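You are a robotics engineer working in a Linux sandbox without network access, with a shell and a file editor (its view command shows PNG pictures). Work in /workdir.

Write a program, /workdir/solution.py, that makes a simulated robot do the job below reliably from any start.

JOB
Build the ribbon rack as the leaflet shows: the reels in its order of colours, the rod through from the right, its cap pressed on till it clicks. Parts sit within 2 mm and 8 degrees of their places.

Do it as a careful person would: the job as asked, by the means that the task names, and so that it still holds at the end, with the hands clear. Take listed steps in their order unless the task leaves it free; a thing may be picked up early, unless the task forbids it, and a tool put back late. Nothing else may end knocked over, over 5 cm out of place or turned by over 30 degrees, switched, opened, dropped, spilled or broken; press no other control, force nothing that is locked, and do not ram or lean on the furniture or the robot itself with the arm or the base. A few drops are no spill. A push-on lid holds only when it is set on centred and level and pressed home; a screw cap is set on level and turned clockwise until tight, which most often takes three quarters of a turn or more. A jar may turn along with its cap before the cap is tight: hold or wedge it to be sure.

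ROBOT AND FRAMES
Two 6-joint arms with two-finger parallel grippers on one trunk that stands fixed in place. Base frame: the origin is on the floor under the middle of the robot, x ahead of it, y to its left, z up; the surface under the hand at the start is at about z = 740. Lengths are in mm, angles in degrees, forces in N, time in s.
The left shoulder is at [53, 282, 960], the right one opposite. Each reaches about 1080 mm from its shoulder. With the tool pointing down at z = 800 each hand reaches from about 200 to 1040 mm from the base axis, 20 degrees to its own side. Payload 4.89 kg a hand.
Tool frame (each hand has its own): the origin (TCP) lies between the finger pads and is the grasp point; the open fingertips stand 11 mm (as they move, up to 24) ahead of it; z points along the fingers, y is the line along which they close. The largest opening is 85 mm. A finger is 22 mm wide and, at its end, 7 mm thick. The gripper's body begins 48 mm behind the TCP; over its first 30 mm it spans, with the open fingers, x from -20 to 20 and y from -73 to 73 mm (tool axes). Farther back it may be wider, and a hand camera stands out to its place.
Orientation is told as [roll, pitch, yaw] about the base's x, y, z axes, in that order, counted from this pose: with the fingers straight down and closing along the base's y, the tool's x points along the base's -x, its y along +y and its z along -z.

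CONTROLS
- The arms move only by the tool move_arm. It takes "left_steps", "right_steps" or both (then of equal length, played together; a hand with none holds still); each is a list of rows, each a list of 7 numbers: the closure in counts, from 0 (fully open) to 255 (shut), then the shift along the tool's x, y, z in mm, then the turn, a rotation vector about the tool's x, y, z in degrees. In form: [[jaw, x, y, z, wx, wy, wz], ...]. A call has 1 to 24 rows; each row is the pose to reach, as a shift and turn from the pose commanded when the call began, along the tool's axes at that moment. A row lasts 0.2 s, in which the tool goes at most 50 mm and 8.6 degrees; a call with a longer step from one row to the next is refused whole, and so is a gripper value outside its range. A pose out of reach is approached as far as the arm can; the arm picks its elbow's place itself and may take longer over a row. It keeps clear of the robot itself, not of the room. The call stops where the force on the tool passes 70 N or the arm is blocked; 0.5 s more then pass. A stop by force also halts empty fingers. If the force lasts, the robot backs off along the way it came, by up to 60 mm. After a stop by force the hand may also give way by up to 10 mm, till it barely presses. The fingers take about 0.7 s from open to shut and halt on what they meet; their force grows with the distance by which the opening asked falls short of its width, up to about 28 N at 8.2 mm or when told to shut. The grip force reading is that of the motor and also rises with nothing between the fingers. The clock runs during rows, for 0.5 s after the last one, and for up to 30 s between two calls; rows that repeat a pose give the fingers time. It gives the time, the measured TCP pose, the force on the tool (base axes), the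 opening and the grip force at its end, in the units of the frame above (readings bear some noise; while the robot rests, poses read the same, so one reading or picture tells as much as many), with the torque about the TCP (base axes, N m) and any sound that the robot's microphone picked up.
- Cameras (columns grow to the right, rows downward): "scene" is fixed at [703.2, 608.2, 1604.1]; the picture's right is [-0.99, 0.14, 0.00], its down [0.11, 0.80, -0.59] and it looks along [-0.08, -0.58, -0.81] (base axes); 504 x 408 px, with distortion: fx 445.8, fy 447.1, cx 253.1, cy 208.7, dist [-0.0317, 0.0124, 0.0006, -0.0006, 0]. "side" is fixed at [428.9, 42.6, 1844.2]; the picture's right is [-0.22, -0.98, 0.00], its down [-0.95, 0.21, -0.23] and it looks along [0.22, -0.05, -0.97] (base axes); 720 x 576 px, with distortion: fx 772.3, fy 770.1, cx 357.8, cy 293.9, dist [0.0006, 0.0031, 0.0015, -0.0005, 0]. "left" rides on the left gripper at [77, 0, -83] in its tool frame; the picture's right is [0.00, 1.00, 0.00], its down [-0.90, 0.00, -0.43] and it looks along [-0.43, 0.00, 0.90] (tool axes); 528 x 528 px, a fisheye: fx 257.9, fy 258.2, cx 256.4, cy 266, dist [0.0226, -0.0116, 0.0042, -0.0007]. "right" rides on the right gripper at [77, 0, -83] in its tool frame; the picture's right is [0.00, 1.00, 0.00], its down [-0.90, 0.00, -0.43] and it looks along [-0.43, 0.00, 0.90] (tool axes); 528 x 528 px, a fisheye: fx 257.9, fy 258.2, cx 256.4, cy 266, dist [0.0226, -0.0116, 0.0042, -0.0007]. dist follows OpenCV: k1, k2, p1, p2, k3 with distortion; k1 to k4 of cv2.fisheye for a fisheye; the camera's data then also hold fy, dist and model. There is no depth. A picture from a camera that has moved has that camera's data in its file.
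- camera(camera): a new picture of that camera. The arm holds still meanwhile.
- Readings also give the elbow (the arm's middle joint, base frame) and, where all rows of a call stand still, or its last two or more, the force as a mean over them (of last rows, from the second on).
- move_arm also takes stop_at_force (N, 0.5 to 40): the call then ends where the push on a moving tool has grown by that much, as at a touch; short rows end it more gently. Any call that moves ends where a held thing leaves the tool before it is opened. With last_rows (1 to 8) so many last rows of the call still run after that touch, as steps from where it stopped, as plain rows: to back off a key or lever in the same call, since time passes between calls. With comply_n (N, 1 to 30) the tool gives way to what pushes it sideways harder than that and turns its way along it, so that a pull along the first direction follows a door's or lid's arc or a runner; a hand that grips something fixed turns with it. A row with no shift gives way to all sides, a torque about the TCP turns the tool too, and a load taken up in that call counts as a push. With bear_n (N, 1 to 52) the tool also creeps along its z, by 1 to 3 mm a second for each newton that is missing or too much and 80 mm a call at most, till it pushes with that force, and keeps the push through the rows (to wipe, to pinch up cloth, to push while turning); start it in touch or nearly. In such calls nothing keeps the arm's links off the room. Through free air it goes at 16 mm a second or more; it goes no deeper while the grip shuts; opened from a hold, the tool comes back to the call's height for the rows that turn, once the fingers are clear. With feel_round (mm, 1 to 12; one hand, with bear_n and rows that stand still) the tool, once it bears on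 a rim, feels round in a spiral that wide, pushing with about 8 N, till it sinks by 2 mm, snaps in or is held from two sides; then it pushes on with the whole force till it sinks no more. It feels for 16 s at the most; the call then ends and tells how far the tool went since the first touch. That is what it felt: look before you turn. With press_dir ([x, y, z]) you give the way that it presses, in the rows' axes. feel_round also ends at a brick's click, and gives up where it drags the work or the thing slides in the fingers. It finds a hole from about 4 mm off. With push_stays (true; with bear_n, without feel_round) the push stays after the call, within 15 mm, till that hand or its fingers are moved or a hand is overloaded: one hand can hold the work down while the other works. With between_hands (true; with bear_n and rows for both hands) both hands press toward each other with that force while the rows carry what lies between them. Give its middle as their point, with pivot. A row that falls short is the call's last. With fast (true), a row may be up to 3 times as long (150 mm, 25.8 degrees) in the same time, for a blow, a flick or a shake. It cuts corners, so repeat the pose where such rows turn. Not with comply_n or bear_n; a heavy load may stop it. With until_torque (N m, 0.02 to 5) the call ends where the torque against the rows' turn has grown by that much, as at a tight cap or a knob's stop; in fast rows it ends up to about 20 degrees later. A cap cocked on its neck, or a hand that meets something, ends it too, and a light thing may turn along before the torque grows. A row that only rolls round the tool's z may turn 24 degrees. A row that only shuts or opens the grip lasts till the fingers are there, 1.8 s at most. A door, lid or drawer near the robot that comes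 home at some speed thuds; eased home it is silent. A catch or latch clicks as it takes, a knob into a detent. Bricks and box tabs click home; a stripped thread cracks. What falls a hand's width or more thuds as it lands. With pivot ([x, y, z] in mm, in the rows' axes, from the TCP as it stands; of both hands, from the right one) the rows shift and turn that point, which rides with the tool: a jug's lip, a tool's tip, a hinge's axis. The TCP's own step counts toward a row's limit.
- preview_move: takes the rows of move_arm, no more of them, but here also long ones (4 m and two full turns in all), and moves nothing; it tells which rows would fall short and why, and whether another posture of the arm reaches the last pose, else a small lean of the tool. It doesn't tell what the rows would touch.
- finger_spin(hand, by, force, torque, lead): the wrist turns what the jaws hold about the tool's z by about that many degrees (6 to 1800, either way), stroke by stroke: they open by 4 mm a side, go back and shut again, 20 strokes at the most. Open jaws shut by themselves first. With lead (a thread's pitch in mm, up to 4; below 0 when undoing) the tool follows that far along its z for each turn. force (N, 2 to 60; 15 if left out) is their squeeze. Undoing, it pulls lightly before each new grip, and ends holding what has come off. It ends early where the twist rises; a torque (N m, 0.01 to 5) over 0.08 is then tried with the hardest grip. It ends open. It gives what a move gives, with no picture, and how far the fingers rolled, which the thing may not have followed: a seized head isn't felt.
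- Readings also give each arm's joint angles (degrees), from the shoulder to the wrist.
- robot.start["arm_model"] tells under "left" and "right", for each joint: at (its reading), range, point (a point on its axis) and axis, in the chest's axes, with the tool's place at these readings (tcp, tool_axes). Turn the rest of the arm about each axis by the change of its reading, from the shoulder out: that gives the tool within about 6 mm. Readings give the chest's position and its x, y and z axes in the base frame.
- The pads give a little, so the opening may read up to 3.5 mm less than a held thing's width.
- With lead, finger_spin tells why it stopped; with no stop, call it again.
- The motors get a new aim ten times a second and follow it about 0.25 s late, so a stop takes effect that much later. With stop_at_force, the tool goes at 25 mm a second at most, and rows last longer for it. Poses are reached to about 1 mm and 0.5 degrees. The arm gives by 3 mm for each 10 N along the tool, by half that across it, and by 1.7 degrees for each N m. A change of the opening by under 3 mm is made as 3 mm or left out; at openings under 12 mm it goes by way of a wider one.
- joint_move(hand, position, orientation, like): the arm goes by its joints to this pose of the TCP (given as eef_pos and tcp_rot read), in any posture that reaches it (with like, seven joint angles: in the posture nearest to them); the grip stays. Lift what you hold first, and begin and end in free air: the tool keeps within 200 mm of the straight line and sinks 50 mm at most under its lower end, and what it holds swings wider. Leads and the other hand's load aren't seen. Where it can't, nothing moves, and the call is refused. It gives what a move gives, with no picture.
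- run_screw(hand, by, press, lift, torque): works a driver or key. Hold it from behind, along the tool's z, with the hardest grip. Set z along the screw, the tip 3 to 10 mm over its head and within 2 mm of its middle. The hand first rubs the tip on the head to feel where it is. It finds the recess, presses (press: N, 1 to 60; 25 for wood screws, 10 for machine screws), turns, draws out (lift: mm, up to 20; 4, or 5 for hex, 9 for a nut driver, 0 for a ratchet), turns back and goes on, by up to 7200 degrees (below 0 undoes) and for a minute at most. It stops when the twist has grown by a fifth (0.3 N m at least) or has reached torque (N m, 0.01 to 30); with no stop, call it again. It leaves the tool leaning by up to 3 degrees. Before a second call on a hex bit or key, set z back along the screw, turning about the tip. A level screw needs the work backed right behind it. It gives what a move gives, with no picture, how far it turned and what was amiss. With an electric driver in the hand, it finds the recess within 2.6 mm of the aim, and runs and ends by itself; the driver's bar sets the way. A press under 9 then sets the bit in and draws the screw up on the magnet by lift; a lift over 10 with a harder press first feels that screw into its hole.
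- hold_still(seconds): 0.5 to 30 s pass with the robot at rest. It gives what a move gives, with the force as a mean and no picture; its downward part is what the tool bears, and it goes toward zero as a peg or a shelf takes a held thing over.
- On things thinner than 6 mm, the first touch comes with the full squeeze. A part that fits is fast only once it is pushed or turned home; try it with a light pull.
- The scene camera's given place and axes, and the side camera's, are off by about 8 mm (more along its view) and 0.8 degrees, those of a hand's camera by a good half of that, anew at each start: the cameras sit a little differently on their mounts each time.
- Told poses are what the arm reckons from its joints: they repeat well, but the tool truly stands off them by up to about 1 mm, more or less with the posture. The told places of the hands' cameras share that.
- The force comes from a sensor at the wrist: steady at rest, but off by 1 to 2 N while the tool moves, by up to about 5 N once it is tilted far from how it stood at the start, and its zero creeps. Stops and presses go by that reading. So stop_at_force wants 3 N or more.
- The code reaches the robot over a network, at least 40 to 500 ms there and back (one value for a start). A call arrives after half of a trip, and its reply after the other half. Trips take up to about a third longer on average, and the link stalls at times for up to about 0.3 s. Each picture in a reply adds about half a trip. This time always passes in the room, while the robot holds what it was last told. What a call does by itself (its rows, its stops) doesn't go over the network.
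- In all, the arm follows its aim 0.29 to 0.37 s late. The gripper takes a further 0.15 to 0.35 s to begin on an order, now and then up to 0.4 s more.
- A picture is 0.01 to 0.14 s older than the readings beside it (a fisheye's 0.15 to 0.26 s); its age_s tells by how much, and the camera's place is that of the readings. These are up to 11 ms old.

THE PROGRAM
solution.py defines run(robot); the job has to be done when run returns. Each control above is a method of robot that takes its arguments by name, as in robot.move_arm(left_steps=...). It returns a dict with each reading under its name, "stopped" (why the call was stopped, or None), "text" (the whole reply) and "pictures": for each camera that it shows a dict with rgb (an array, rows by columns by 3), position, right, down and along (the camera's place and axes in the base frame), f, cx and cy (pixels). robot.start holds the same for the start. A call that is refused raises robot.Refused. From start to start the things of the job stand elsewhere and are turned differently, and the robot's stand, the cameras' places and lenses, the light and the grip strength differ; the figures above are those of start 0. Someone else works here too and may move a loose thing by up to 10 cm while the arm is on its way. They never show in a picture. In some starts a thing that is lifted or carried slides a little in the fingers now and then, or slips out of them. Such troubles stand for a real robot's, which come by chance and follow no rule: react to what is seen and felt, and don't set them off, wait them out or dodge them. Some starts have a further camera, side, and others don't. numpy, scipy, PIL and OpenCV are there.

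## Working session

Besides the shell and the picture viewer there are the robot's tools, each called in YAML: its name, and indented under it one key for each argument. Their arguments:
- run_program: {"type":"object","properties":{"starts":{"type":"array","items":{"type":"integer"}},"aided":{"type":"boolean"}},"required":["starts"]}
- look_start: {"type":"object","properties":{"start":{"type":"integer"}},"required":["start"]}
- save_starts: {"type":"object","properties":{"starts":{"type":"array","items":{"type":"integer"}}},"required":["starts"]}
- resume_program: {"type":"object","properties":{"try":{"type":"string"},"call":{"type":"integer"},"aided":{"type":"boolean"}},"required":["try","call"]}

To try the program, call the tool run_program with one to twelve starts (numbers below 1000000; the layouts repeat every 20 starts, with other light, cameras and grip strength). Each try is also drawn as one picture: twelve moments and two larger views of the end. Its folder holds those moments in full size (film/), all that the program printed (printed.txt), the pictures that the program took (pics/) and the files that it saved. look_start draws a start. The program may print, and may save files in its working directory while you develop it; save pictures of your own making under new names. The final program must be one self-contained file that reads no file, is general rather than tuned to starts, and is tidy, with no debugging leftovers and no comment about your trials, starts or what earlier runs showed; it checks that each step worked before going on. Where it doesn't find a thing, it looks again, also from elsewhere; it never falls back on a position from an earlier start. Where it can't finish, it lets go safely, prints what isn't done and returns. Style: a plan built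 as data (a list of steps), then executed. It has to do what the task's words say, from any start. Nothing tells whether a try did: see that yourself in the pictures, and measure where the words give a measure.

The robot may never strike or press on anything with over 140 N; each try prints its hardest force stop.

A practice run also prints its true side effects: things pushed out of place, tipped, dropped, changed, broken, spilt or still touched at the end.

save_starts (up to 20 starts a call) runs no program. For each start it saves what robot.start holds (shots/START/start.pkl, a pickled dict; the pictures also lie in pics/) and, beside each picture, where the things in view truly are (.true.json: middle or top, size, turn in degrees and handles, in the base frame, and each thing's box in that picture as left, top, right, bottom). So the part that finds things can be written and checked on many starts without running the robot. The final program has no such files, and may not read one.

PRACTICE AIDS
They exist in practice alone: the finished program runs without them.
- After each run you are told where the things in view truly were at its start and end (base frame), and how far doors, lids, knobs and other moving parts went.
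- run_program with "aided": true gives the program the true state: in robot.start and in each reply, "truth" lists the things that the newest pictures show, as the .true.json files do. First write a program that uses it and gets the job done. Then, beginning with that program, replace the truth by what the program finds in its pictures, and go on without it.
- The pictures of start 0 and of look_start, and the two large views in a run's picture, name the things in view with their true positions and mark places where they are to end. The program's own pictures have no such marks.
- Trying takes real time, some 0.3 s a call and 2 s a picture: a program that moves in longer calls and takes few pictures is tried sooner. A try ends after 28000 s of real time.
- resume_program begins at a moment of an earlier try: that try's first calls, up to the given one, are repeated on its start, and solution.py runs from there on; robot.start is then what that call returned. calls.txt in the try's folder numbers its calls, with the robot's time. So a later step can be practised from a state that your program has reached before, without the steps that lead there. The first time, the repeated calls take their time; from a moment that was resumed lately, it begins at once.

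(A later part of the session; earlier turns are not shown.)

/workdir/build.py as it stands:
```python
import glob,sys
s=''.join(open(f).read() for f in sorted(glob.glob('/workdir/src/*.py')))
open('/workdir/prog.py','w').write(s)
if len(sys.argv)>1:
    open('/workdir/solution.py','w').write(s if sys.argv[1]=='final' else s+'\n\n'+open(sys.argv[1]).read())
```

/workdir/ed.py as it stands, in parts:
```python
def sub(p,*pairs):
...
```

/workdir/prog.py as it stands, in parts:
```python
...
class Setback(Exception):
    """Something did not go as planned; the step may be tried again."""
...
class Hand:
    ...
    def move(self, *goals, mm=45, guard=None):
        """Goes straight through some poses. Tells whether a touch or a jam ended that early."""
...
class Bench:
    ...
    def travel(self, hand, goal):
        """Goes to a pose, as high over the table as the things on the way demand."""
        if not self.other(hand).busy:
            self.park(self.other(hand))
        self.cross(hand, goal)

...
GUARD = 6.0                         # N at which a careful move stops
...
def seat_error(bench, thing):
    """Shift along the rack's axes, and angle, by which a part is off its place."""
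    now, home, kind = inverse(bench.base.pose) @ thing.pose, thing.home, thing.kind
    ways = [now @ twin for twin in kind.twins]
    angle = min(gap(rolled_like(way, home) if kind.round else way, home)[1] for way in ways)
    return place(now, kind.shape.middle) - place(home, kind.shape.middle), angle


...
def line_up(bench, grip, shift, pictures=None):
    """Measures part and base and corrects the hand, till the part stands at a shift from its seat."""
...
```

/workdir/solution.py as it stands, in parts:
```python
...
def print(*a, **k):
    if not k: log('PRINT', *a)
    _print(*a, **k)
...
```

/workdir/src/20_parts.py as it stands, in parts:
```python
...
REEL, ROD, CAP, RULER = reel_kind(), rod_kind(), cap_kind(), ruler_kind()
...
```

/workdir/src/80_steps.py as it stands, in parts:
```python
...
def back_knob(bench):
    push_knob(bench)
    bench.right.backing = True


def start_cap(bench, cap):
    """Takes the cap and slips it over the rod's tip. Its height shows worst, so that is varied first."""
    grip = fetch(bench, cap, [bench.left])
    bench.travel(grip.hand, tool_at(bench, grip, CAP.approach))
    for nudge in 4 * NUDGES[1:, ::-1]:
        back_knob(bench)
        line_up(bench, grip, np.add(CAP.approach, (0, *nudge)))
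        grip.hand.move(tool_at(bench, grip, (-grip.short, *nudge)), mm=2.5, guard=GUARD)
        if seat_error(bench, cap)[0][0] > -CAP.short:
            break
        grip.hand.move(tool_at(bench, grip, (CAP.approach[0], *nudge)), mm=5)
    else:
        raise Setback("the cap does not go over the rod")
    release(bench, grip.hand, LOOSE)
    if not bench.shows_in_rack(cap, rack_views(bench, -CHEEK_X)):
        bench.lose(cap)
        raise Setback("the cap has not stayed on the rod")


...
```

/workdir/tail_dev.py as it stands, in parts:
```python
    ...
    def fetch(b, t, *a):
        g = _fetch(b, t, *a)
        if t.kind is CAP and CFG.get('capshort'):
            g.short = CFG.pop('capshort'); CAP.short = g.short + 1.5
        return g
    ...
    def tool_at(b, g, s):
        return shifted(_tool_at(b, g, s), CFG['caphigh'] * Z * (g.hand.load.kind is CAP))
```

resume_program:
  try: "049_start211"
  call: 332

```text
start 211: the program ran to its end; ended at 1572 s after 375 calls; force stops 0; side effects: none; picture: runs/052_start211/film.png
truly, at the start (base frame, mm): rack base middle [458.0, -52.0, 758.0], turned -18.0 degrees; end cheek middle [632.0, 296.0, 784.0], turned -88.0 degrees; divider middle [540.0, 338.0, 778.0], turned -88.0 degrees; divider middle [542.0, 292.0, 778.0], turned -88.0 degrees; divider middle [546.0, 200.0, 778.0], turned -88.0 degrees; divider middle [630.0, 342.0, 778.0], turned -88.0 degrees; divider middle [634.0, 250.0, 778.0], turned -88.0 degrees; divider middle [636.0, 204.0, 778.0], turned -88.0 degrees; end cheek middle [544.0, 246.0, 784.0], turned -88.0 degrees; ribbon reel middle [542.0, -246.0, 751.0], turned 111.0 degrees; ribbon reel middle [751.0, -304.0, 751.0], turned -21.0 degrees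; ribbon reel middle [415.0, -355.0, 751.0], turned 78.0 degrees; ribbon reel middle [646.0, -293.0, 751.0], turned 163.0 degrees; ribbon reel middle [573.0, -536.0, 751.0], turned 46.0 degrees; ribbon reel middle [842.0, -362.0, 751.0], turned 125.0 degrees; ribbon reel middle [530.0, -404.0, 751.0], turned 74.0 degrees
truly, at the end (base frame, mm): rack base middle [641.0, -59.0, 758.0], turned -78.0 degrees; end cheek middle [676.0, -167.0, 787.0], turned -78.0 degrees; divider middle [663.0, -103.0, 781.0], turned -78.0 degrees; divider middle [656.0, -72.0, 781.0], turned -78.0 degrees; divider middle [637.0, 21.0, 781.0], turned -78.0 degrees; divider middle [670.0, -135.0, 781.0], turned -78.0 degrees; divider middle [650.0, -41.0, 781.0], turned -78.0 degrees; divider middle [644.0, -10.0, 781.0], turned -78.0 degrees; end cheek middle [630.0, 54.0, 787.0], turned -78.0 degrees; ribbon reel middle [634.0, 35.0, 789.0], turned -168.0 degrees; ribbon reel middle [640.0, 5.0, 789.0], turned 12.0 degrees; ribbon reel middle [647.0, -27.0, 790.0], turned -168.0 degrees; ribbon reel middle [654.0, -58.0, 789.0], turned -168.0 degrees; ribbon reel middle [660.0, -87.0, 790.0], turned -168.0 degrees; ribbon reel middle [666.0, -118.0, 790.0], turned -168.0 degrees; ribbon reel middle [672.0, -148.0, 790.0], turned -168.0 degrees
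cap: the cap is not where it was
cap: the cap does not go over the rod
cap: the cap does not go over the rod
cap: the cap does not go over the rod
not done: cap
```

```bash
cd /workdir; cut -c1-220 runs/052_start211/log.txt | grep -E "held cap|stopped|PRINT|grip" | sed -E 's/the force on the tool changed by as much as w//; s/cpu[0-9.]+//; s/array//g' | sed -n '3,48p'
```

```text
[340 848s]   grip cap w22+18 left c7.4 t49/41 s0
[351 887s]   held cap m1.39 q0.70 n14 moved[ 0.   0.1 -0.9] 0.1deg   w 21.8
[353 892s]   ! stopped in row 9 (left hand):  [] ('left', ([620.2, 101.6, 809.1]), ([-0.7,  0.5,  2.2]))
[357 898s]   held cap m1.31 q0.62 n13 moved[-0.4 -0.2 -1.4] 0.1deg   w 21.8
[359 901s]   held cap m1.42 q0.70 n14 moved[-0.1  0.   0.1] 0.1deg   w 21.8
[361 905s]   ! stopped in row 8 (left hand):  [] ('left', ([620.9, 101.6, 812.8]), ([-0.3, -0.3,  1.8]))
[365 912s]   held cap m1.43 q0.70 n14 moved[0.1 0.6 0.7] 0.1deg   w 21.8
[367 915s]   held cap m1.41 q0.71 n15 moved[-0.2 -0.1 -0.6] 0.1deg   w 21.8
[369 920s]   ! stopped in row 9 (left hand):  [] ('left', ([620.7, 101. , 807.6]), ([-0.7, -0.4,  2.6]))
[373 926s]   held cap m1.30 q0.62 n13 moved[ 0.   0.1 -0.5] 0.0deg   w 21.1
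[375 928s]   held cap m1.43 q0.70 n14 moved[0.  0.1 0.6] 0.1deg   w 21.1
[377 933s]   ! stopped in row 9 (left hand):  [] ('left', ([623. , 101.8, 809.8]), ([-0.5, -0.2,  2.3]))
[381 940s]   held cap m1.42 q0.70 n14 moved[-0.  -0.2 -0.4] 0.0deg   w 21.1
[383 942s]   held cap m1.49 q0.80 n16 moved[ 0.  -0.1 -0.6] 0.0deg   w 21.1
[385 947s]   ! stopped in row 9 (left hand):  [] ('left', ([618.2, 100.6, 810.8]), ([-0.7,  0.3,  2.2]))
[389 954s]   held cap m1.31 q0.67 n14 moved[-0.  -0.1 -0. ] 0.1deg   w 21.1
[391 956s]   held cap m1.51 q0.75 n15 moved[-0.1  0.2  0.8] 0.1deg   w 21.1
[393 961s]   ! stopped in row 9 (left hand):  [] ('left', ([622.3, 101.9, 812.5]), ([-0.8,  0.5,  2.1]))
[397 968s]   held cap m1.61 q0.85 n17 moved[ 0.2  0.1 -0.2] 0.1deg   w 21.1
[399 970s]   held cap m1.41 q0.75 n15 moved[-0.2 -0.2 -1.1] 0.1deg   w 21.1
[401 975s]   ! stopped in row 8 (left hand):  [] ('left', ([618.2, 101.4, 808.6]), ([-0.6,  0. ,  2. ]))
[405 982s]   held cap m1.38 q0.71 n15 moved[ 0.1  0.1 -0.1] 0.1deg   w 21.1
[407 984s]   held cap m1.38 q0.70 n14 moved[-0.   0.  -0.1] 0.0deg   w 21.1
[409 989s]   ! stopped in row 9 (left hand):  [] ('left', ([618.7, 100. , 812.7]), ([-0.7, -0.1,  2.3]))
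[413 996s]   held cap m1.33 q0.67 n14 moved[0.1 0.  0.6] 0.1deg   w 21.1
[415 998s]   held cap m1.57 q0.85 n17 moved[ 0.3  0.1 -0.2] 0.1deg   w 21.1
[417 1003s]   ! stopped in row 9 (left hand):  [] ('left', ([622.1, 101.4, 808.1]), ([-0.8,  0.3,  2.2]))
[418 1005s] PRINT cap: the cap does not go over the rod
[423 1017s]   held cap m1.63 q0.75 n15 moved[-0.1  0.3  2.9] 0.1deg   w 21.1
[427 1024s]   grip cap w22+18 left c1.3 t4/3 s0
[437 1053s]   held cap m1.28 q0.88 n28 moved[-0.  -0.8 -1. ] 0.8deg   w 22.1
[442 1061s]   held cap m1.25 q0.88 n28 moved[0.  0.1 0.1] 0.3deg   w 22.1
[447 1072s]   ! stopped in row 9 (left hand):  [] ('left', ([621.3,  89.3, 816.4]), ([-0.9,  0.4,  0.8]))
[451 1079s]   held cap m1.25 q0.88 n28 moved[-0.2  0.3 -0.1] 0.2deg   w 22.1
[456 1088s]   held cap m1.19 q0.84 n27 moved[ 0.  0. -0.] 0.0deg   w 22.1
[461 1099s]   ! stopped in row 8 (left hand):  [] ('left', ([621.9,  89.9, 818.2]), ([-0.9,  0.7,  0.7]))
[465 1105s]   held cap m1.24 q0.88 n28 moved[ 0.1  0.4 -0. ] 0.2deg   w 22.1
[470 1114s]   held cap m1.26 q0.88 n28 moved[-0.  0. -0.] 0.1deg   w 22.1
[475 1125s]   ! stopped in row 8 (left hand):  [] ('left', ([621.6,  90.6, 814.3]), ([-1.5,  0.9,  0.6]))
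[479 1132s]   held cap m1.27 q0.88 n28 moved[ 0.   0.4 -0.2] 0.1deg   w 22.1
[484 1140s]   held cap m1.21 q0.84 n27 moved[0. 0. 0.] 0.0deg   w 22.1
[489 1151s]   ! stopped in row 8 (left hand):  [] ('left', ([623.8,  90.9, 816.3]), ([-1.1,  1. ,  0.6]))
[493 1158s]   held cap m1.22 q0.84 n27 moved[-0.1 -0.2  0.2] 0.1deg   w 22.1
[498 1166s]   held cap m1.21 q0.84 n27 moved[-0. -0.  0.] 0.0deg   w 22.1
[503 1177s]   ! stopped in row 9 (left hand):  [] ('left', ([619.7,  89.7, 815.9]), ([-1.4,  0.7,  0.7]))
[507 1184s]   held cap m1.22 q0.88 n28 moved[ 0.2 -0.3 -0.3] 0.1deg   w 22.1
```

```bash
cd /workdir; export OMP_NUM_THREADS=1 OPENBLAS_NUM_THREADS=1; python3 - <<'E'
from ed import sub
sub('80',('''    """Takes the cap and slips it over''','''    else:
        raise Setback("the cap does not go over'''),'''    """Takes the cap and slips it over the rod's tip; its height hardly shows in the fingers, so that is felt for."""
    grip = fetch(bench, cap, [bench.left])
    bench.travel(grip.hand, tool_at(bench, grip, CAP.approach))
    for height in (0, -2.4, 2.4, -4.8, 4.8, -1.2, 1.2):
        back_knob(bench)
        line_up(bench, grip, CAP.approach + height * Z)
        grip.hand.move(tool_at(bench, grip, (-grip.short, 0, height)), mm=2.5, guard=GUARD)
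        if seat_error(bench, cap)[0][0] > -CAP.short - 1:
            break
        grip.hand.move(tool_at(bench, grip, CAP.approach + height * Z), mm=5)
''')
E
sed -n '/^def back_knob/,/^def squeeze/p' src/80_steps.py; python3 build.py tail_dev.py
```

```text
def back_knob(bench):
    push_knob(bench)
    bench.right.backing = True


def start_cap(bench, cap):
    """Takes the cap and slips it over the rod's tip; its height hardly shows in the fingers, so that is felt for."""
    grip = fetch(bench, cap, [bench.left])
    bench.travel(grip.hand, tool_at(bench, grip, CAP.approach))
    for height in (0, -2.4, 2.4, -4.8, 4.8, -1.2, 1.2):
        back_knob(bench)
        line_up(bench, grip, CAP.approach + height * Z)
        grip.hand.move(tool_at(bench, grip, (-grip.short, 0, height)), mm=2.5, guard=GUARD)
        if seat_error(bench, cap)[0][0] > -CAP.short - 1:
            break
        grip.hand.move(tool_at(bench, grip, CAP.approach + height * Z), mm=5)
    else:
        raise Setback("the cap does not go over the rod")
    release(bench, grip.hand, LOOSE)
    if not bench.shows_in_rack(cap, rack_views(bench, -CHEEK_X)):
        bench.lose(cap)
        raise Setback("the cap has not stayed on the rod")


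def squeeze(bench):
```

resume_program:
  try: "049_start211"
  call: 332

```text
start 211: the program ran to its end; ended at 1000 s after 74 calls; force stops 0; side effects: none; picture: runs/053_start211/film.png
truly, at the start (base frame, mm): rack base middle [458.0, -52.0, 758.0], turned -18.0 degrees; end cheek middle [632.0, 296.0, 784.0], turned -88.0 degrees; divider middle [540.0, 338.0, 778.0], turned -88.0 degrees; divider middle [542.0, 292.0, 778.0], turned -88.0 degrees; divider middle [546.0, 200.0, 778.0], turned -88.0 degrees; divider middle [630.0, 342.0, 778.0], turned -88.0 degrees; divider middle [634.0, 250.0, 778.0], turned -88.0 degrees; divider middle [636.0, 204.0, 778.0], turned -88.0 degrees; end cheek middle [544.0, 246.0, 784.0], turned -88.0 degrees; ribbon reel middle [542.0, -246.0, 751.0], turned 111.0 degrees; ribbon reel middle [751.0, -304.0, 751.0], turned -21.0 degrees; ribbon reel middle [415.0, -355.0, 751.0], turned 78.0 degrees; ribbon reel middle [646.0, -293.0, 751.0], turned 163.0 degrees; ribbon reel middle [573.0, -536.0, 751.0], turned 46.0 degrees; ribbon reel middle [842.0, -362.0, 751.0], turned 125.0 degrees; ribbon reel middle [530.0, -404.0, 751.0], turned 74.0 degrees
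truly, at the end (base frame, mm): rack base middle [641.0, -60.0, 758.0], turned -78.0 degrees; end cheek middle [676.0, -166.0, 787.0], turned -78.0 degrees; divider middle [663.0, -103.0, 781.0], turned -78.0 degrees; divider middle [657.0, -72.0, 781.0], turned -78.0 degrees; divider middle [637.0, 21.0, 781.0], turned -78.0 degrees; divider middle [670.0, -135.0, 781.0], turned -78.0 degrees; divider middle [650.0, -41.0, 781.0], turned -78.0 degrees; divider middle [644.0, -10.0, 781.0], turned -78.0 degrees; end cheek middle [630.0, 54.0, 787.0], turned -78.0 degrees; ribbon reel middle [634.0, 35.0, 790.0], turned -168.0 degrees; ribbon reel middle [640.0, 5.0, 789.0], turned 12.0 degrees; ribbon reel middle [647.0, -27.0, 790.0], turned -168.0 degrees; ribbon reel middle [654.0, -58.0, 790.0], turned -168.0 degrees; ribbon reel middle [660.0, -87.0, 790.0], turned -168.0 degrees; ribbon reel middle [666.0, -118.0, 790.0], turned -168.0 degrees; ribbon reel middle [673.0, -149.0, 790.0], turned -168.0 degrees
cap: the cap is not where it was
the rack is built
```

```bash
cd /workdir; export OMP_NUM_THREADS=1 OPENBLAS_NUM_THREADS=1; cut -c1-220 runs/053_start211/log.txt | grep -E "held cap|stopped|PRINT|in_rack|snap" | sed -E 's/the force on the tool changed by as much as w//; s/cpu[0-9.]+//; s/array//g' | cut -c1-140; cp -r src src_053; python3 build.py final; cp solution.py solution_054.py; awk 'length>120' solution.py | wc -l; grep -nE "open\(|pickle|json|import " solution.py; python3 -m pyflakes solution.py 2>&1 | head
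```

```text
[335 835s] PRINT cap: the cap is not where it was
[340 848s]   in_rack cap 1 q0.00 n0 [-0.  0.  0.]
[351 886s]   held cap m1.44 q0.76 n16 moved[0.2 0.3 0.5] 0.0deg   w 20.7
[353 890s]   ! stopped in row 8 (left hand):  [] ('left', ([619.9, 101.1, 808.2]), ([-0.4,  0.5,  1.7]))
[357 897s]   held cap m1.37 q0.71 n15 moved[ 0.1  0.  -0.2] 0.1deg   w 20.7
[359 900s]   held cap m1.46 q0.81 n17 moved[-0.2 -0.3 -1.7] 0.1deg   w 20.7
[361 904s]   ! stopped in row 8 (left hand):  [] ('left', ([619.9, 101.3, 807.5]), ([-0.6,  0.5,  1.7]))
[365 911s]   held cap m1.48 q0.85 n17 moved[-0.3  1.9  2.6] 0.1deg   w 20.7
[367 914s]   held cap m1.42 q0.76 n16 moved[-0.2 -0.1  0.2] 0.1deg   w 20.7
[369 918s]   ! stopped in row 8 (left hand):  [] ('left', ([620.4, 100.7, 808.6]), ([-0.5, -0.6,  2.2]))
[373 925s]   held cap m1.47 q0.81 n17 moved[ 0.1 -0.1  0.5] 0.0deg   w 20.7
[375 927s]   held cap m1.36 q0.75 n15 moved[ 0.2  0.  -0.8] 0.1deg   w 20.7
[384 947s]   in_rack cap 2 q0.95 n54 [-2.6  0.1 -0.2]
[386 958s]   ! stopped in row 13 (left hand): the force on the tool changed by as much as  [] ('left', ([620.9,  93.6, 803.2]), ([-0.8,  1.5
[395 970s]   !  ['heard: snap'] ('left', ([621. ,  93. , 803.3]), ([-2.5,  9. ,  1.6])) ('right', ([ 682.8, -199. ,  801.9]), ([  2. , -10.2
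[403 991s]   in_rack cap 2 q0.93 n52 [-1.2  0.  -0.1]
[406 1000s] PRINT the rack is built
0
9:import collections
10:import contextlib
11:import functools
12:import itertools
13:import re
14:from dataclasses import dataclass, field, replace
16:import cv2
17:import numpy as np
18:from numpy.linalg import norm
19:from scipy.ndimage import maximum_filter1d
20:from scipy.optimize import least_squares, linear_sum_assignment
21:from scipy.spatial.transform import Rotation
638:    def open(self):
python3.13: No module named pyflakes
```

run_program:
  starts: [220,221,222,223,224,225,226,227,228,229]
  aided: false

```text
start 220: the program ran to its end; ended at 1033 s after 413 calls; force stops 0; side effects: none; picture: runs/054_start220/film.png
truly, at the start (base frame, mm): rack base middle [714.0, -28.0, 758.0], turned -94.0 degrees; end cheek middle [757.0, 316.0, 784.0], turned -77.0 degrees; divider middle [658.0, 340.0, 778.0], turned -77.0 degrees; divider middle [669.0, 295.0, 778.0], turned -77.0 degrees; divider middle [690.0, 206.0, 778.0], turned -77.0 degrees; divider middle [746.0, 361.0, 778.0], turned -77.0 degrees; divider middle [767.0, 271.0, 778.0], turned -77.0 degrees; divider middle [778.0, 226.0, 778.0], turned -77.0 degrees; end cheek middle [680.0, 250.0, 784.0], turned -77.0 degrees; ribbon reel middle [622.0, -296.0, 751.0], turned 94.0 degrees; ribbon reel middle [822.0, -187.0, 751.0], turned 90.0 degrees; ribbon reel middle [708.0, -308.0, 751.0], turned 156.0 degrees; ribbon reel middle [722.0, -221.0, 751.0], turned -170.0 degrees; ribbon reel middle [883.0, -482.0, 751.0], turned -123.0 degrees; ribbon reel middle [916.0, -274.0, 751.0], turned 147.0 degrees; ribbon reel middle [683.0, -431.0, 751.0], turned 67.0 degrees
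truly, at the end (base frame, mm): rack base middle [714.0, -28.0, 758.0], turned -94.0 degrees; end cheek middle [719.0, -142.0, 787.0], turned -94.0 degrees; divider middle [724.0, -76.0, 781.0], turned -94.0 degrees; divider middle [726.0, -44.0, 781.0], turned -94.0 degrees; divider middle [733.0, 50.0, 781.0], turned -94.0 degrees; divider middle [722.0, -108.0, 781.0], turned -94.0 degrees; divider middle [729.0, -13.0, 781.0], turned -94.0 degrees; divider middle [731.0, 19.0, 781.0], turned -94.0 degrees; end cheek middle [736.0, 83.0, 787.0], turned -94.0 degrees; ribbon reel middle [734.0, 66.0, 790.0], turned -4.0 degrees; ribbon reel middle [732.0, 35.0, 790.0], turned -4.0 degrees; ribbon reel middle [730.0, 3.0, 789.0], turned -4.0 degrees; ribbon reel middle [727.0, -29.0, 790.0], turned 176.0 degrees; ribbon reel middle [725.0, -60.0, 790.0], turned 176.0 degrees; ribbon reel middle [723.0, -92.0, 789.0], turned 176.0 degrees; ribbon reel middle [721.0, -124.0, 789.0], turned 176.0 degrees
the rack is built

start 221: the program ran to its end; ended at 1147 s after 480 calls; force stops 0; side effects: none; picture: runs/054_start221/film.png
truly, at the start (base frame, mm): rack base middle [676.0, -6.0, 758.0], turned -99.0 degrees; end cheek middle [647.0, 350.0, 784.0], turned -92.0 degrees; divider middle [558.0, 398.0, 778.0], turned -92.0 degrees; divider middle [557.0, 352.0, 778.0], turned -92.0 degrees; divider middle [554.0, 260.0, 778.0], turned -92.0 degrees; divider middle [648.0, 396.0, 778.0], turned -92.0 degrees; divider middle [646.0, 304.0, 778.0], turned -92.0 degrees; divider middle [644.0, 258.0, 778.0], turned -92.0 degrees; end cheek middle [556.0, 306.0, 784.0], turned -92.0 degrees; ribbon reel middle [664.0, -303.0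, 751.0], turned -134.0 degrees; ribbon reel middle [781.0, -223.0, 751.0], turned -122.0 degrees; ribbon reel middle [499.0, -470.0, 751.0], turned 59.0 degrees; ribbon reel middle [644.0, -216.0, 751.0], turned 76.0 degrees; ribbon reel middle [629.0, -400.0, 751.0], turned 97.0 degrees; ribbon reel middle [851.0, -358.0, 751.0], turned 46.0 degrees; ribbon reel middle [442.0, -148.0, 751.0], turned 107.0 degrees
truly, at the end (base frame, mm): rack base middle [676.0, -6.0, 758.0], turned -99.0 degrees; end cheek middle [671.0, -120.0, 787.0], turned -99.0 degrees; divider middle [677.0, -87.0, 781.0], turned -99.0 degrees; divider middle [687.0, -24.0, 781.0], turned -99.0 degrees; divider middle [696.0, 39.0, 781.0], turned -99.0 degrees; divider middle [682.0, -55.0, 781.0], turned -99.0 degrees; divider middle [692.0, 7.0, 781.0], turned -99.0 degrees; divider middle [702.0, 70.0, 781.0], turned -99.0 degrees; end cheek middle [706.0, 103.0, 787.0], turned -99.0 degrees; ribbon reel middle [704.0, 86.0, 790.0], turned 171.0 degrees; ribbon reel middle [699.0, 54.0, 790.0], turned 171.0 degrees; ribbon reel middle [694.0, 23.0, 789.0], turned 171.0 degrees; ribbon reel middle [689.0, -8.0, 789.0], turned -9.0 degrees; ribbon reel middle [684.0, -38.0, 790.0], turned 171.0 degrees; ribbon reel middle [679.0, -71.0, 789.0], turned 171.0 degrees; ribbon reel middle [674.0, -103.0, 789.0], turned 171.0 degrees
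the rack is built

start 222: the program ran to its end; ended at 967 s after 396 calls; force stops 0; side effects: none; picture: runs/054_start222/film.png
truly, at the start (base frame, mm): rack base middle [662.0, 3.0, 758.0], turned -90.0 degrees; end cheek middle [739.0, 291.0, 784.0], turned -82.0 degrees; divider middle [644.0, 324.0, 778.0], turned -82.0 degrees; divider middle [650.0, 278.0, 778.0], turned -82.0 degrees; divider middle [663.0, 187.0, 778.0], turned -82.0 degrees; divider middle [733.0, 336.0, 778.0], turned -82.0 degrees; divider middle [746.0, 245.0, 778.0], turned -82.0 degrees; divider middle [752.0, 200.0, 778.0], turned -82.0 degrees; end cheek middle [657.0, 233.0, 784.0], turned -82.0 degrees; ribbon reel middle [546.0, -250.0, 751.0], turned 83.0 degrees; ribbon reel middle [729.0, -200.0, 751.0], turned 136.0 degrees; ribbon reel middle [672.0, -322.0, 751.0], turned -163.0 degrees; ribbon reel middle [503.0, -71.0, 751.0], turned -63.0 degrees; ribbon reel middle [709.0, -460.0, 751.0], turned -12.0 degrees; ribbon reel middle [848.0, -269.0, 751.0], turned -36.0 degrees; ribbon reel middle [509.0, -348.0, 751.0], turned 171.0 degrees
truly, at the end (base frame, mm): rack base middle [662.0, 3.0, 758.0], turned -90.0 degrees; end cheek middle [675.0, -110.0, 787.0], turned -90.0 degrees; divider middle [675.0, -45.0, 781.0], turned -90.0 degrees; divider middle [675.0, -13.0, 781.0], turned -90.0 degrees; divider middle [675.0, 82.0, 781.0], turned -90.0 degrees; divider middle [675.0, -76.0, 781.0], turned -90.0 degrees; divider middle [675.0, 19.0, 781.0], turned -90.0 degrees; divider middle [675.0, 50.0, 781.0], turned -90.0 degrees; end cheek middle [675.0, 116.0, 787.0], turned -90.0 degrees; ribbon reel middle [675.0,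 97.0, 790.0], turned 0.0 degrees; ribbon reel middle [675.0, 67.0, 790.0], turned 0.0 degrees; ribbon reel middle [675.0, 35.0, 790.0], turned -180.0 degrees; ribbon reel middle [675.0, 3.0, 790.0], turned -180.0 degrees; ribbon reel middle [675.0, -28.0, 789.0], turned 0.0 degrees; ribbon reel middle [675.0, -61.0, 790.0], turned 0.0 degrees; ribbon reel middle [675.0, -92.0, 790.0], turned -180.0 degrees
the rack is built

start 223: the program ran to its end; ended at 1234 s after 502 calls; force stops 0; side effects: none; picture: runs/054_start223/film.png
truly, at the start (base frame, mm): rack base middle [603.0, -2.0, 758.0], turned 171.0 degrees; end cheek middle [737.0, 374.0, 784.0], turned -67.0 degrees; divider middle [636.0, 381.0, 778.0], turned -67.0 degrees; divider middle [654.0, 339.0, 778.0], turned -67.0 degrees; divider middle [690.0, 254.0, 778.0], turned -67.0 degrees; divider middle [719.0, 417.0, 778.0], turned -67.0 degrees; divider middle [755.0, 332.0, 778.0], turned -67.0 degrees; divider middle [773.0, 290.0, 778.0], turned -67.0 degrees; end cheek middle [672.0, 297.0, 784.0], turned -67.0 degrees; ribbon reel middle [651.0, -305.0, 751.0], turned 172.0 degrees; ribbon reel middle [707.0, -148.0, 751.0], turned -35.0 degrees; ribbon reel middle [587.0, -394.0, 751.0], turned 107.0 degrees; ribbon reel middle [540.0, -192.0, 751.0], turned 31.0 degrees; ribbon reel middle [740.0, -453.0, 751.0], turned -114.0 degrees; ribbon reel middle [780.0, -310.0, 751.0], turned -139.0 degrees; ribbon reel middle [410.0, -352.0, 751.0], turned 78.0 degrees
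truly, at the end (base frame, mm): rack base middle [565.0, 14.0, 758.0], turned -90.0 degrees; end cheek middle [578.0, -99.0, 787.0], turned -90.0 degrees; divider middle [578.0, -34.0, 781.0], turned -90.0 degrees; divider middle [578.0, -1.0, 781.0], turned -90.0 degrees; divider middle [578.0, 93.0, 781.0], turned -90.0 degrees; divider middle [578.0, -65.0, 781.0], turned -90.0 degrees; divider middle [578.0, 30.0, 781.0], turned -90.0 degrees; divider middle [578.0, 62.0, 781.0], turned -90.0 degrees; end cheek middle [578.0, 127.0, 787.0], turned -90.0 degrees; ribbon reel middle [578.0, 110.0, 790.0], turned -180.0 degrees; ribbon reel middle [578.0, 77.0, 790.0], turned 0.0 degrees; ribbon reel middle [578.0, 46.0, 790.0], turned -180.0 degrees; ribbon reel middle [578.0, 15.0, 790.0], turned -180.0 degrees; ribbon reel middle [578.0, -17.0, 789.0], turned 180.0 degrees; ribbon reel middle [578.0, -49.0, 790.0], turned -180.0 degrees; ribbon reel middle [578.0, -81.0, 789.0], turned -180.0 degrees
cap: the cap is not where it was
the rack is built

start 224: the program ran to its end; ended at 1149 s after 425 calls; force stops 0; side effects: none; picture: runs/054_start224/film.png
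truly, at the start (base frame, mm): rack base middle [718.0, -89.0, 758.0], turned -86.0 degrees; end cheek middle [775.0, 187.0, 784.0], turned -85.0 degrees; divider middle [682.0, 225.0, 778.0], turned -85.0 degrees; divider middle [686.0, 180.0, 778.0], turned -85.0 degrees; divider middle [693.0, 88.0, 778.0], turned -85.0 degrees; divider middle [772.0, 233.0, 778.0], turned -85.0 degrees; divider middle [779.0, 141.0, 778.0], turned -85.0 degrees; divider middle [783.0, 95.0, 778.0], turned -85.0 degrees; end cheek middle [690.0, 134.0, 784.0], turned -85.0 degrees; ribbon reel middle [697.0, -414.0, 751.0], turned -122.0 degrees; ribbon reel middle [790.0, -292.0, 751.0], turned -176.0 degrees; ribbon reel middle [548.0, -501.0, 751.0], turned 49.0 degrees; ribbon reel middle [602.0, -161.0, 751.0], turned 84.0 degrees; ribbon reel middle [742.0, -539.0, 751.0], turned -16.0 degrees; ribbon reel middle [880.0, -397.0, 751.0], turned 35.0 degrees; ribbon reel middle [600.0, -358.0, 751.0], turned 142.0 degrees
truly, at the end (base frame, mm): rack base middle [718.0, -89.0, 758.0], turned -86.0 degrees; end cheek middle [740.0, -201.0, 787.0], turned -86.0 degrees; divider middle [735.0, -136.0, 781.0], turned -86.0 degrees; divider middle [733.0, -104.0, 781.0], turned -86.0 degrees; divider middle [725.0, -9.0, 781.0], turned -86.0 degrees; divider middle [737.0, -168.0, 781.0], turned -86.0 degrees; divider middle [730.0, -73.0, 781.0], turned -86.0 degrees; divider middle [728.0, -41.0, 781.0], turned -86.0 degrees; end cheek middle [723.0, 24.0, 787.0], turned -86.0 degrees; ribbon reel middle [724.0, 6.0, 790.0], turned -176.0 degrees; ribbon reel middle [726.0, -26.0, 790.0], turned -176.0 degrees; ribbon reel middle [729.0, -56.0, 790.0], turned -176.0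 degrees; ribbon reel middle [731.0, -89.0, 790.0], turned 4.0 degrees; ribbon reel middle [733.0, -119.0, 790.0], turned 4.0 degrees; ribbon reel middle [736.0, -151.0, 789.0], turned -176.0 degrees; ribbon reel middle [738.0, -182.0, 789.0], turned -176.0 degrees
the rack is built

start 225: the program ran to its end; ended at 1046 s after 420 calls; force stops 0; side effects: none; picture: runs/054_start225/film.png
truly, at the start (base frame, mm): rack base middle [729.0, 66.0, 758.0], turned -92.0 degrees; end cheek middle [864.0, 396.0, 784.0], turned -102.0 degrees; divider middle [785.0, 459.0, 778.0], turned -102.0 degrees; divider middle [776.0, 414.0, 778.0], turned -102.0 degrees; divider middle [757.0, 324.0, 778.0], turned -102.0 degrees; divider middle [873.0, 441.0, 778.0], turned -102.0 degrees; divider middle [854.0, 351.0, 778.0], turned -102.0 degrees; divider middle [845.0, 306.0, 778.0], turned -102.0 degrees; end cheek middle [766.0, 369.0, 784.0], turned -102.0 degrees; ribbon reel middle [743.0, -249.0, 751.0], turned -160.0 degrees; ribbon reel middle [848.0, -104.0, 751.0], turned 87.0 degrees; ribbon reel middle [469.0, -272.0, 751.0], turned -63.0 degrees; ribbon reel middle [730.0, -126.0, 751.0], turned 89.0 degrees; ribbon reel middle [755.0, -374.0, 751.0], turned -116.0 degrees; ribbon reel middle [847.0, -239.0, 751.0], turned 17.0 degrees; ribbon reel middle [515.0, -185.0, 751.0], turned -9.0 degrees
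truly, at the end (base frame, mm): rack base middle [729.0, 65.0, 758.0], turned -92.0 degrees; end cheek middle [738.0, -48.0, 787.0], turned -92.0 degrees; divider middle [739.0, -14.0, 781.0], turned -92.0 degrees; divider middle [741.0, 49.0, 781.0], turned -92.0 degrees; divider middle [744.0, 113.0, 781.0], turned -92.0 degrees; divider middle [740.0, 18.0, 781.0], turned -92.0 degrees; divider middle [742.0, 81.0, 781.0], turned -92.0 degrees; divider middle [744.0, 144.0, 781.0], turned -92.0 degrees; end cheek middle [745.0, 177.0, 787.0], turned -92.0 degrees; ribbon reel middle [745.0, 161.0, 790.0], turned 178.0 degrees; ribbon reel middle [744.0, 128.0, 790.0], turned -2.0 degrees; ribbon reel middle [743.0, 96.0, 790.0], turned -2.0 degrees; ribbon reel middle [742.0, 64.0, 790.0], turned -2.0 degrees; ribbon reel middle [741.0, 33.0, 789.0], turned 178.0 degrees; ribbon reel middle [740.0, 1.0, 790.0], turned 178.0 degrees; ribbon reel middle [739.0, -29.0, 790.0], turned -2.0 degrees
the rack is built

start 226: the program ran to its end; ended at 1020 s after 429 calls; force stops 0; side effects: none; picture: runs/054_start226/film.png
truly, at the start (base frame, mm): rack base middle [735.0, -17.0, 758.0], turned -90.0 degrees; end cheek middle [798.0, 306.0, 784.0], turned -106.0 degrees; divider middle [723.0, 374.0, 778.0], turned -106.0 degrees; divider middle [711.0, 330.0, 778.0], turned -106.0 degrees; divider middle [686.0, 241.0, 778.0], turned -106.0 degrees; divider middle [810.0, 350.0, 778.0], turned -106.0 degrees; divider middle [785.0, 262.0, 778.0], turned -106.0 degrees; divider middle [773.0, 217.0, 778.0], turned -106.0 degrees; end cheek middle [699.0, 286.0, 784.0], turned -106.0 degrees; ribbon reel middle [591.0, -202.0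, 751.0], turned 115.0 degrees; ribbon reel middle [879.0, -250.0, 751.0], turned 88.0 degrees; ribbon reel middle [613.0, -461.0, 751.0], turned -17.0 degrees; ribbon reel middle [759.0, -237.0, 751.0], turned 106.0 degrees; ribbon reel middle [760.0, -465.0, 751.0], turned -105.0 degrees; ribbon reel middle [889.0, -383.0, 751.0], turned -156.0 degrees; ribbon reel middle [587.0, -315.0, 751.0], turned 72.0 degrees
truly, at the end (base frame, mm): rack base middle [735.0, -17.0, 758.0], turned -90.0 degrees; end cheek middle [748.0, -129.0, 787.0], turned -90.0 degrees; divider middle [748.0, -96.0, 781.0], turned -90.0 degrees; divider middle [748.0, -32.0, 781.0], turned -90.0 degrees; divider middle [748.0, 31.0, 781.0], turned -90.0 degrees; divider middle [748.0, -64.0, 781.0], turned -90.0 degrees; divider middle [748.0, -1.0, 781.0], turned -90.0 degrees; divider middle [748.0, 63.0, 781.0], turned -90.0 degrees; end cheek middle [749.0, 97.0, 787.0], turned -90.0 degrees; ribbon reel middle [748.0, 78.0, 790.0], turned -180.0 degrees; ribbon reel middle [748.0, 47.0, 790.0], turned 0.0 degrees; ribbon reel middle [748.0, 14.0, 790.0], turned 0.0 degrees; ribbon reel middle [748.0, -17.0, 790.0], turned 0.0 degrees; ribbon reel middle [748.0, -48.0, 790.0], turned -180.0 degrees; ribbon reel middle [748.0, -80.0, 790.0], turned -180.0 degrees; ribbon reel middle [748.0, -111.0, 790.0], turned -180.0 degrees
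the rack is built

start 227: the program ran to its end; ended at 1010 s after 413 calls; force stops 0; side effects: none; picture: runs/054_start227/film.png
truly, at the start (base frame, mm): rack base middle [717.0, -1.0, 758.0], turned -93.0 degrees; end cheek middle [686.0, 369.0, 784.0], turned -64.0 degrees; divider middle [585.0, 371.0, 778.0], turned -64.0 degrees; divider middle [606.0, 330.0, 778.0], turned -64.0 degrees; divider middle [646.0, 247.0, 778.0], turned -64.0 degrees; divider middle [666.0, 410.0, 778.0], turned -64.0 degrees; divider middle [707.0, 328.0, 778.0], turned -64.0 degrees; divider middle [727.0, 286.0, 778.0], turned -64.0 degrees; end cheek middle [626.0, 288.0, 784.0], turned -64.0 degrees; ribbon reel middle [726.0, -283.0, 751.0], turned 90.0 degrees; ribbon reel middle [822.0, -211.0, 751.0], turned 147.0 degrees; ribbon reel middle [514.0, -316.0, 751.0], turned 14.0 degrees; ribbon reel middle [715.0, -177.0, 751.0], turned 92.0 degrees; ribbon reel middle [676.0, -442.0, 751.0], turned -37.0 degrees; ribbon reel middle [894.0, -365.0, 751.0], turned -102.0 degrees; ribbon reel middle [605.0, -257.0, 751.0], turned -14.0 degrees
truly, at the end (base frame, mm): rack base middle [717.0, -1.0, 758.0], turned -93.0 degrees; end cheek middle [724.0, -115.0, 787.0], turned -93.0 degrees; divider middle [727.0, -50.0, 781.0], turned -93.0 degrees; divider middle [729.0, -18.0, 781.0], turned -93.0 degrees; divider middle [734.0, 77.0, 781.0], turned -93.0 degrees; divider middle [726.0, -81.0, 781.0], turned -93.0 degrees; divider middle [731.0, 14.0, 781.0], turned -93.0 degrees; divider middle [732.0, 45.0, 781.0], turned -93.0 degrees; end cheek middle [736.0, 111.0, 787.0], turned -93.0 degrees; ribbon reel middle [735.0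, 94.0, 790.0], turned 177.0 degrees; ribbon reel middle [733.0, 61.0, 790.0], turned -3.0 degrees; ribbon reel middle [731.0, 29.0, 790.0], turned -3.0 degrees; ribbon reel middle [730.0, -1.0, 789.0], turned 177.0 degrees; ribbon reel middle [728.0, -33.0, 789.0], turned -3.0 degrees; ribbon reel middle [726.0, -66.0, 790.0], turned -3.0 degrees; ribbon reel middle [724.0, -96.0, 790.0], turned -3.0 degrees
the rack is built

start 228: the program ran to its end; ended at 1023 s after 427 calls; force stops 0; side effects: none; picture: runs/054_start228/film.png
truly, at the start (base frame, mm): rack base middle [738.0, 57.0, 758.0], turned 92.0 degrees; end cheek middle [690.0, 320.0, 784.0], turned -117.0 degrees; divider middle [630.0, 402.0, 778.0], turned -117.0 degrees; divider middle [610.0, 361.0, 778.0], turned -117.0 degrees; divider middle [568.0, 279.0, 778.0], turned -117.0 degrees; divider middle [711.0, 361.0, 778.0], turned -117.0 degrees; divider middle [669.0, 279.0, 778.0], turned -117.0 degrees; divider middle [648.0, 238.0, 778.0], turned -117.0 degrees; end cheek middle [589.0, 320.0, 784.0], turned -117.0 degrees; ribbon reel middle [743.0, -256.0, 751.0], turned 120.0 degrees; ribbon reel middle [831.0, -137.0, 751.0], turned 85.0 degrees; ribbon reel middle [535.0, -330.0, 751.0], turned 130.0 degrees; ribbon reel middle [692.0, -144.0, 751.0], turned 118.0 degrees; ribbon reel middle [669.0, -382.0, 751.0], turned -178.0 degrees; ribbon reel middle [840.0, -289.0, 751.0], turned 100.0 degrees; ribbon reel middle [652.0, -254.0, 751.0], turned 107.0 degrees
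truly, at the end (base frame, mm): rack base middle [730.0, 45.0, 758.0], turned -90.0 degrees; end cheek middle [743.0, -68.0, 787.0], turned -90.0 degrees; divider middle [743.0, -34.0, 781.0], turned -90.0 degrees; divider middle [743.0, 29.0, 781.0], turned -90.0 degrees; divider middle [743.0, 93.0, 781.0], turned -90.0 degrees; divider middle [743.0, -3.0, 781.0], turned -90.0 degrees; divider middle [743.0, 61.0, 781.0], turned -90.0 degrees; divider middle [743.0, 125.0, 781.0], turned -90.0 degrees; end cheek middle [743.0, 158.0, 787.0], turned -90.0 degrees; ribbon reel middle [743.0, 140.0, 789.0], turned 0.0 degrees; ribbon reel middle [743.0, 108.0, 789.0], turned 0.0 degrees; ribbon reel middle [743.0, 78.0, 789.0], turned -180.0 degrees; ribbon reel middle [743.0, 46.0, 789.0], turned 0.0 degrees; ribbon reel middle [743.0, 15.0, 790.0], turned -180.0 degrees; ribbon reel middle [743.0, -18.0, 790.0], turned -180.0 degrees; ribbon reel middle [743.0, -49.0, 790.0], turned -180.0 degrees
standing the base: the base is not where it was
the rack is built

start 229: the program ran to its end; ended at 1146 s after 419 calls; force stops 0; side effects: none; picture: runs/054_start229/film.png
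truly, at the start (base frame, mm): rack base middle [777.0, -82.0, 758.0], turned -91.0 degrees; end cheek middle [750.0, 263.0, 784.0], turned -90.0 degrees; divider middle [660.0, 310.0, 778.0], turned -90.0 degrees; divider middle [660.0, 264.0, 778.0], turned -90.0 degrees; divider middle [660.0, 172.0, 778.0], turned -90.0 degrees; divider middle [750.0, 309.0, 778.0], turned -90.0 degrees; divider middle [750.0, 217.0, 778.0], turned -90.0 degrees; divider middle [750.0, 171.0, 778.0], turned -90.0 degrees; end cheek middle [660.0, 218.0, 784.0], turned -90.0 degrees; ribbon reel middle [734.0, -491.0, 751.0], turned -62.0 degrees; ribbon reel middle [886.0, -227.0, 751.0], turned 90.0 degrees; ribbon reel middle [634.0, -522.0, 751.0], turned 180.0 degrees; ribbon reel middle [782.0, -319.0, 751.0], turned 80.0 degrees; ribbon reel middle [933.0, -507.0, 751.0], turned 111.0 degrees; ribbon reel middle [991.0, -330.0, 751.0], turned -121.0 degrees; ribbon reel middle [608.0, -367.0, 751.0], turned -158.0 degrees
truly, at the end (base frame, mm): rack base middle [777.0, -82.0, 758.0], turned -91.0 degrees; end cheek middle [789.0, -195.0, 787.0], turned -91.0 degrees; divider middle [790.0, -161.0, 781.0], turned -91.0 degrees; divider middle [790.0, -98.0, 781.0], turned -91.0 degrees; divider middle [791.0, -34.0, 781.0], turned -91.0 degrees; divider middle [790.0, -130.0, 781.0], turned -91.0 degrees; divider middle [791.0, -66.0, 781.0], turned -91.0 degrees; divider middle [792.0, -3.0, 781.0], turned -91.0 degrees; end cheek middle [792.0, 31.0, 787.0], turned -91.0 degrees; ribbon reel middle [791.0, 13.0, 790.0], turned -1.0 degrees; ribbon reel middle [791.0, -18.0, 790.0], turned -1.0 degrees; ribbon reel middle [791.0, -50.0, 790.0], turned 179.0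 degrees; ribbon reel middle [790.0, -83.0, 790.0], turned -1.0 degrees; ribbon reel middle [790.0, -113.0, 790.0], turned -1.0 degrees; ribbon reel middle [790.0, -145.0, 790.0], turned -1.0 degrees; ribbon reel middle [789.0, -177.0, 790.0], turned 179.0 degrees
the rack is built
```

```bash
cd /workdir; python3 - <<'E'
import numpy as np
R={220:((714,-28,-94),[(719,-142),(736,83)],[(724,-76),(726,-44),(733,50),(722,-108),(729,-13),(731,19)],[(734,66),(732,35),(730,3),(727,-29),(725,-60),(723,-92),(721,-124)]),
221:((676,-6,-99),[(671,-120),(706,103)],[(677,-87),(687,-24),(696,39),(682,-55),(692,7),(702,70)],[(704,86),(699,54),(694,23),(689,-8),(684,-38),(679,-71),(674,-103)]),
222:((662,3,-90),[(675,-110),(675,116)],[(675,y) for y in(-45,-13,82,-76,19,50)],[(675,y) for y in(97,67,35,3,-28,-61,-92)]),
223:((565,14,-90),[(578,-99),(578,127)],[(578,y) for y in(-34,-1,93,-65,30,62)],[(578,y) for y in(110,77,46,15,-17,-49,-81)]),
224:((718,-89,-86),[(740,-201),(723,24)],[(735,-136),(733,-104),(725,-9),(737,-168),(730,-73),(728,-41)],[(724,6),(726,-26),(729,-56),(731,-89),(733,-119),(736,-151),(738,-182)]),
225:((729,65,-92),[(738,-48),(745,177)],[(739,-14),(741,49),(744,113),(740,18),(742,81),(744,144)],[(745,161),(744,128),(743,96),(742,64),(741,33),(740,1),(739,-29)]),
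226:((735,-17,-90),[(748,-129),(749,97)],[(748,y) for y in(-96,-32,31,-64,-1,63)],[(748,y) for y in(78,47,14,-17,-48,-80,-111)]),
227:((717,-1,-93),[(724,-115),(736,111)],[(727,-50),(729,-18),(734,77),(726,-81),(731,14),(732,45)],[(735,94),(733,61),(731,29),(730,-1),(728,-33),(726,-66),(724,-96)]),
228:((730,45,-90),[(743,-68),(743,158)],[(743,y) for y in(-34,29,93,-3,61,125)],[(743,y) for y in(140,108,78,46,15,-18,-49)]),
229:((777,-82,-91),[(789,-195),(792,31)],[(790,-161),(790,-98),(791,-34),(790,-130),(791,-66),(792,-3)],[(791,13),(791,-18),(791,-50),(790,-83),(790,-113),(790,-145),(789,-177)])}
for s,((x,y,a),C,D,Q) in R.items():
    a=np.radians(a); M=np.array([[np.cos(a),np.sin(a)],[-np.sin(a),np.cos(a)]]); f=lambda P:(np.array(P)-(x,y))@M.T
    c=f(C); c=c[np.argsort(c[:,0])]-[(-113.3,13),(113.3,13)]; d=f(D); d=d[np.argsort(d[:,0])]-[((i-2.5)*31.8,13) for i in range(6)]; q=f(Q)-[((i-3)*31.8,13) for i in range(7)]
    print(s,*[f'{n} {np.hypot(*e.T).max():.1f}' for n,e in(('cheeks',c),('dividers',d),('reels in colour order',q))],q[:,0].round(1))
E
python3 - <<'E'
import cv2
print(cv2.imread('/workdir/runs/054_start220/film.png').shape)
E
ls runs/054_start220/film
```

```text
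220 cheeks 1.6 dividers 0.9 reels in colour order 0.8 [ 0.2 -0.5 -0.2  0.1 -0.6 -0.4 -0.1]
221 cheeks 1.0 dividers 0.9 reels in colour order 1.4 [ 0.2  0.7  0.3 -0.1 -1.4  0.1  0.7]
222 cheeks 0.3 dividers 0.7 reels in colour order 1.4 [ 1.4 -0.4 -0.2  0.  -0.8  0.4 -0.4]
223 cheeks 0.3 dividers 0.9 reels in colour order 1.0 [-0.6  0.6 -0.2 -1.  -0.8 -0.6 -0.4]
224 cheeks 1.1 dividers 0.9 reels in colour order 1.5 [ 1.   1.3 -0.4  0.9 -0.8 -0.5 -1.2]
225 cheeks 1.2 dividers 1.2 reels in colour order 1.8 [-1.1  0.1  0.3  0.5 -0.2 -0.  -1.8]
226 cheeks 1.3 dividers 0.9 reels in colour order 1.4 [ 0.4 -0.4  0.8  0.  -0.8 -0.6 -1.4]
227 cheeks 0.5 dividers 1.1 reels in colour order 1.4 [-0.4  0.8  1.1 -0.7 -0.4  0.8 -0.9]
228 cheeks 0.3 dividers 0.5 reels in colour order 1.8 [ 0.4  0.6 -1.2 -1.  -1.8 -0.6 -1.4]
229 cheeks 1.1 dividers 1.6 reels in colour order 1.4 [ 0.2 -0.6 -0.4  0.8 -1.  -0.8 -0.6]
(1000, 1280, 3)
00_0s.png
01_24s.png
02_77s.png
03_138s.png
04_178s.png
05_247s.png
06_313s.png
07_443s.png
08_548s.png
09_681s.png
10_943s.png
11_1033s.png
```

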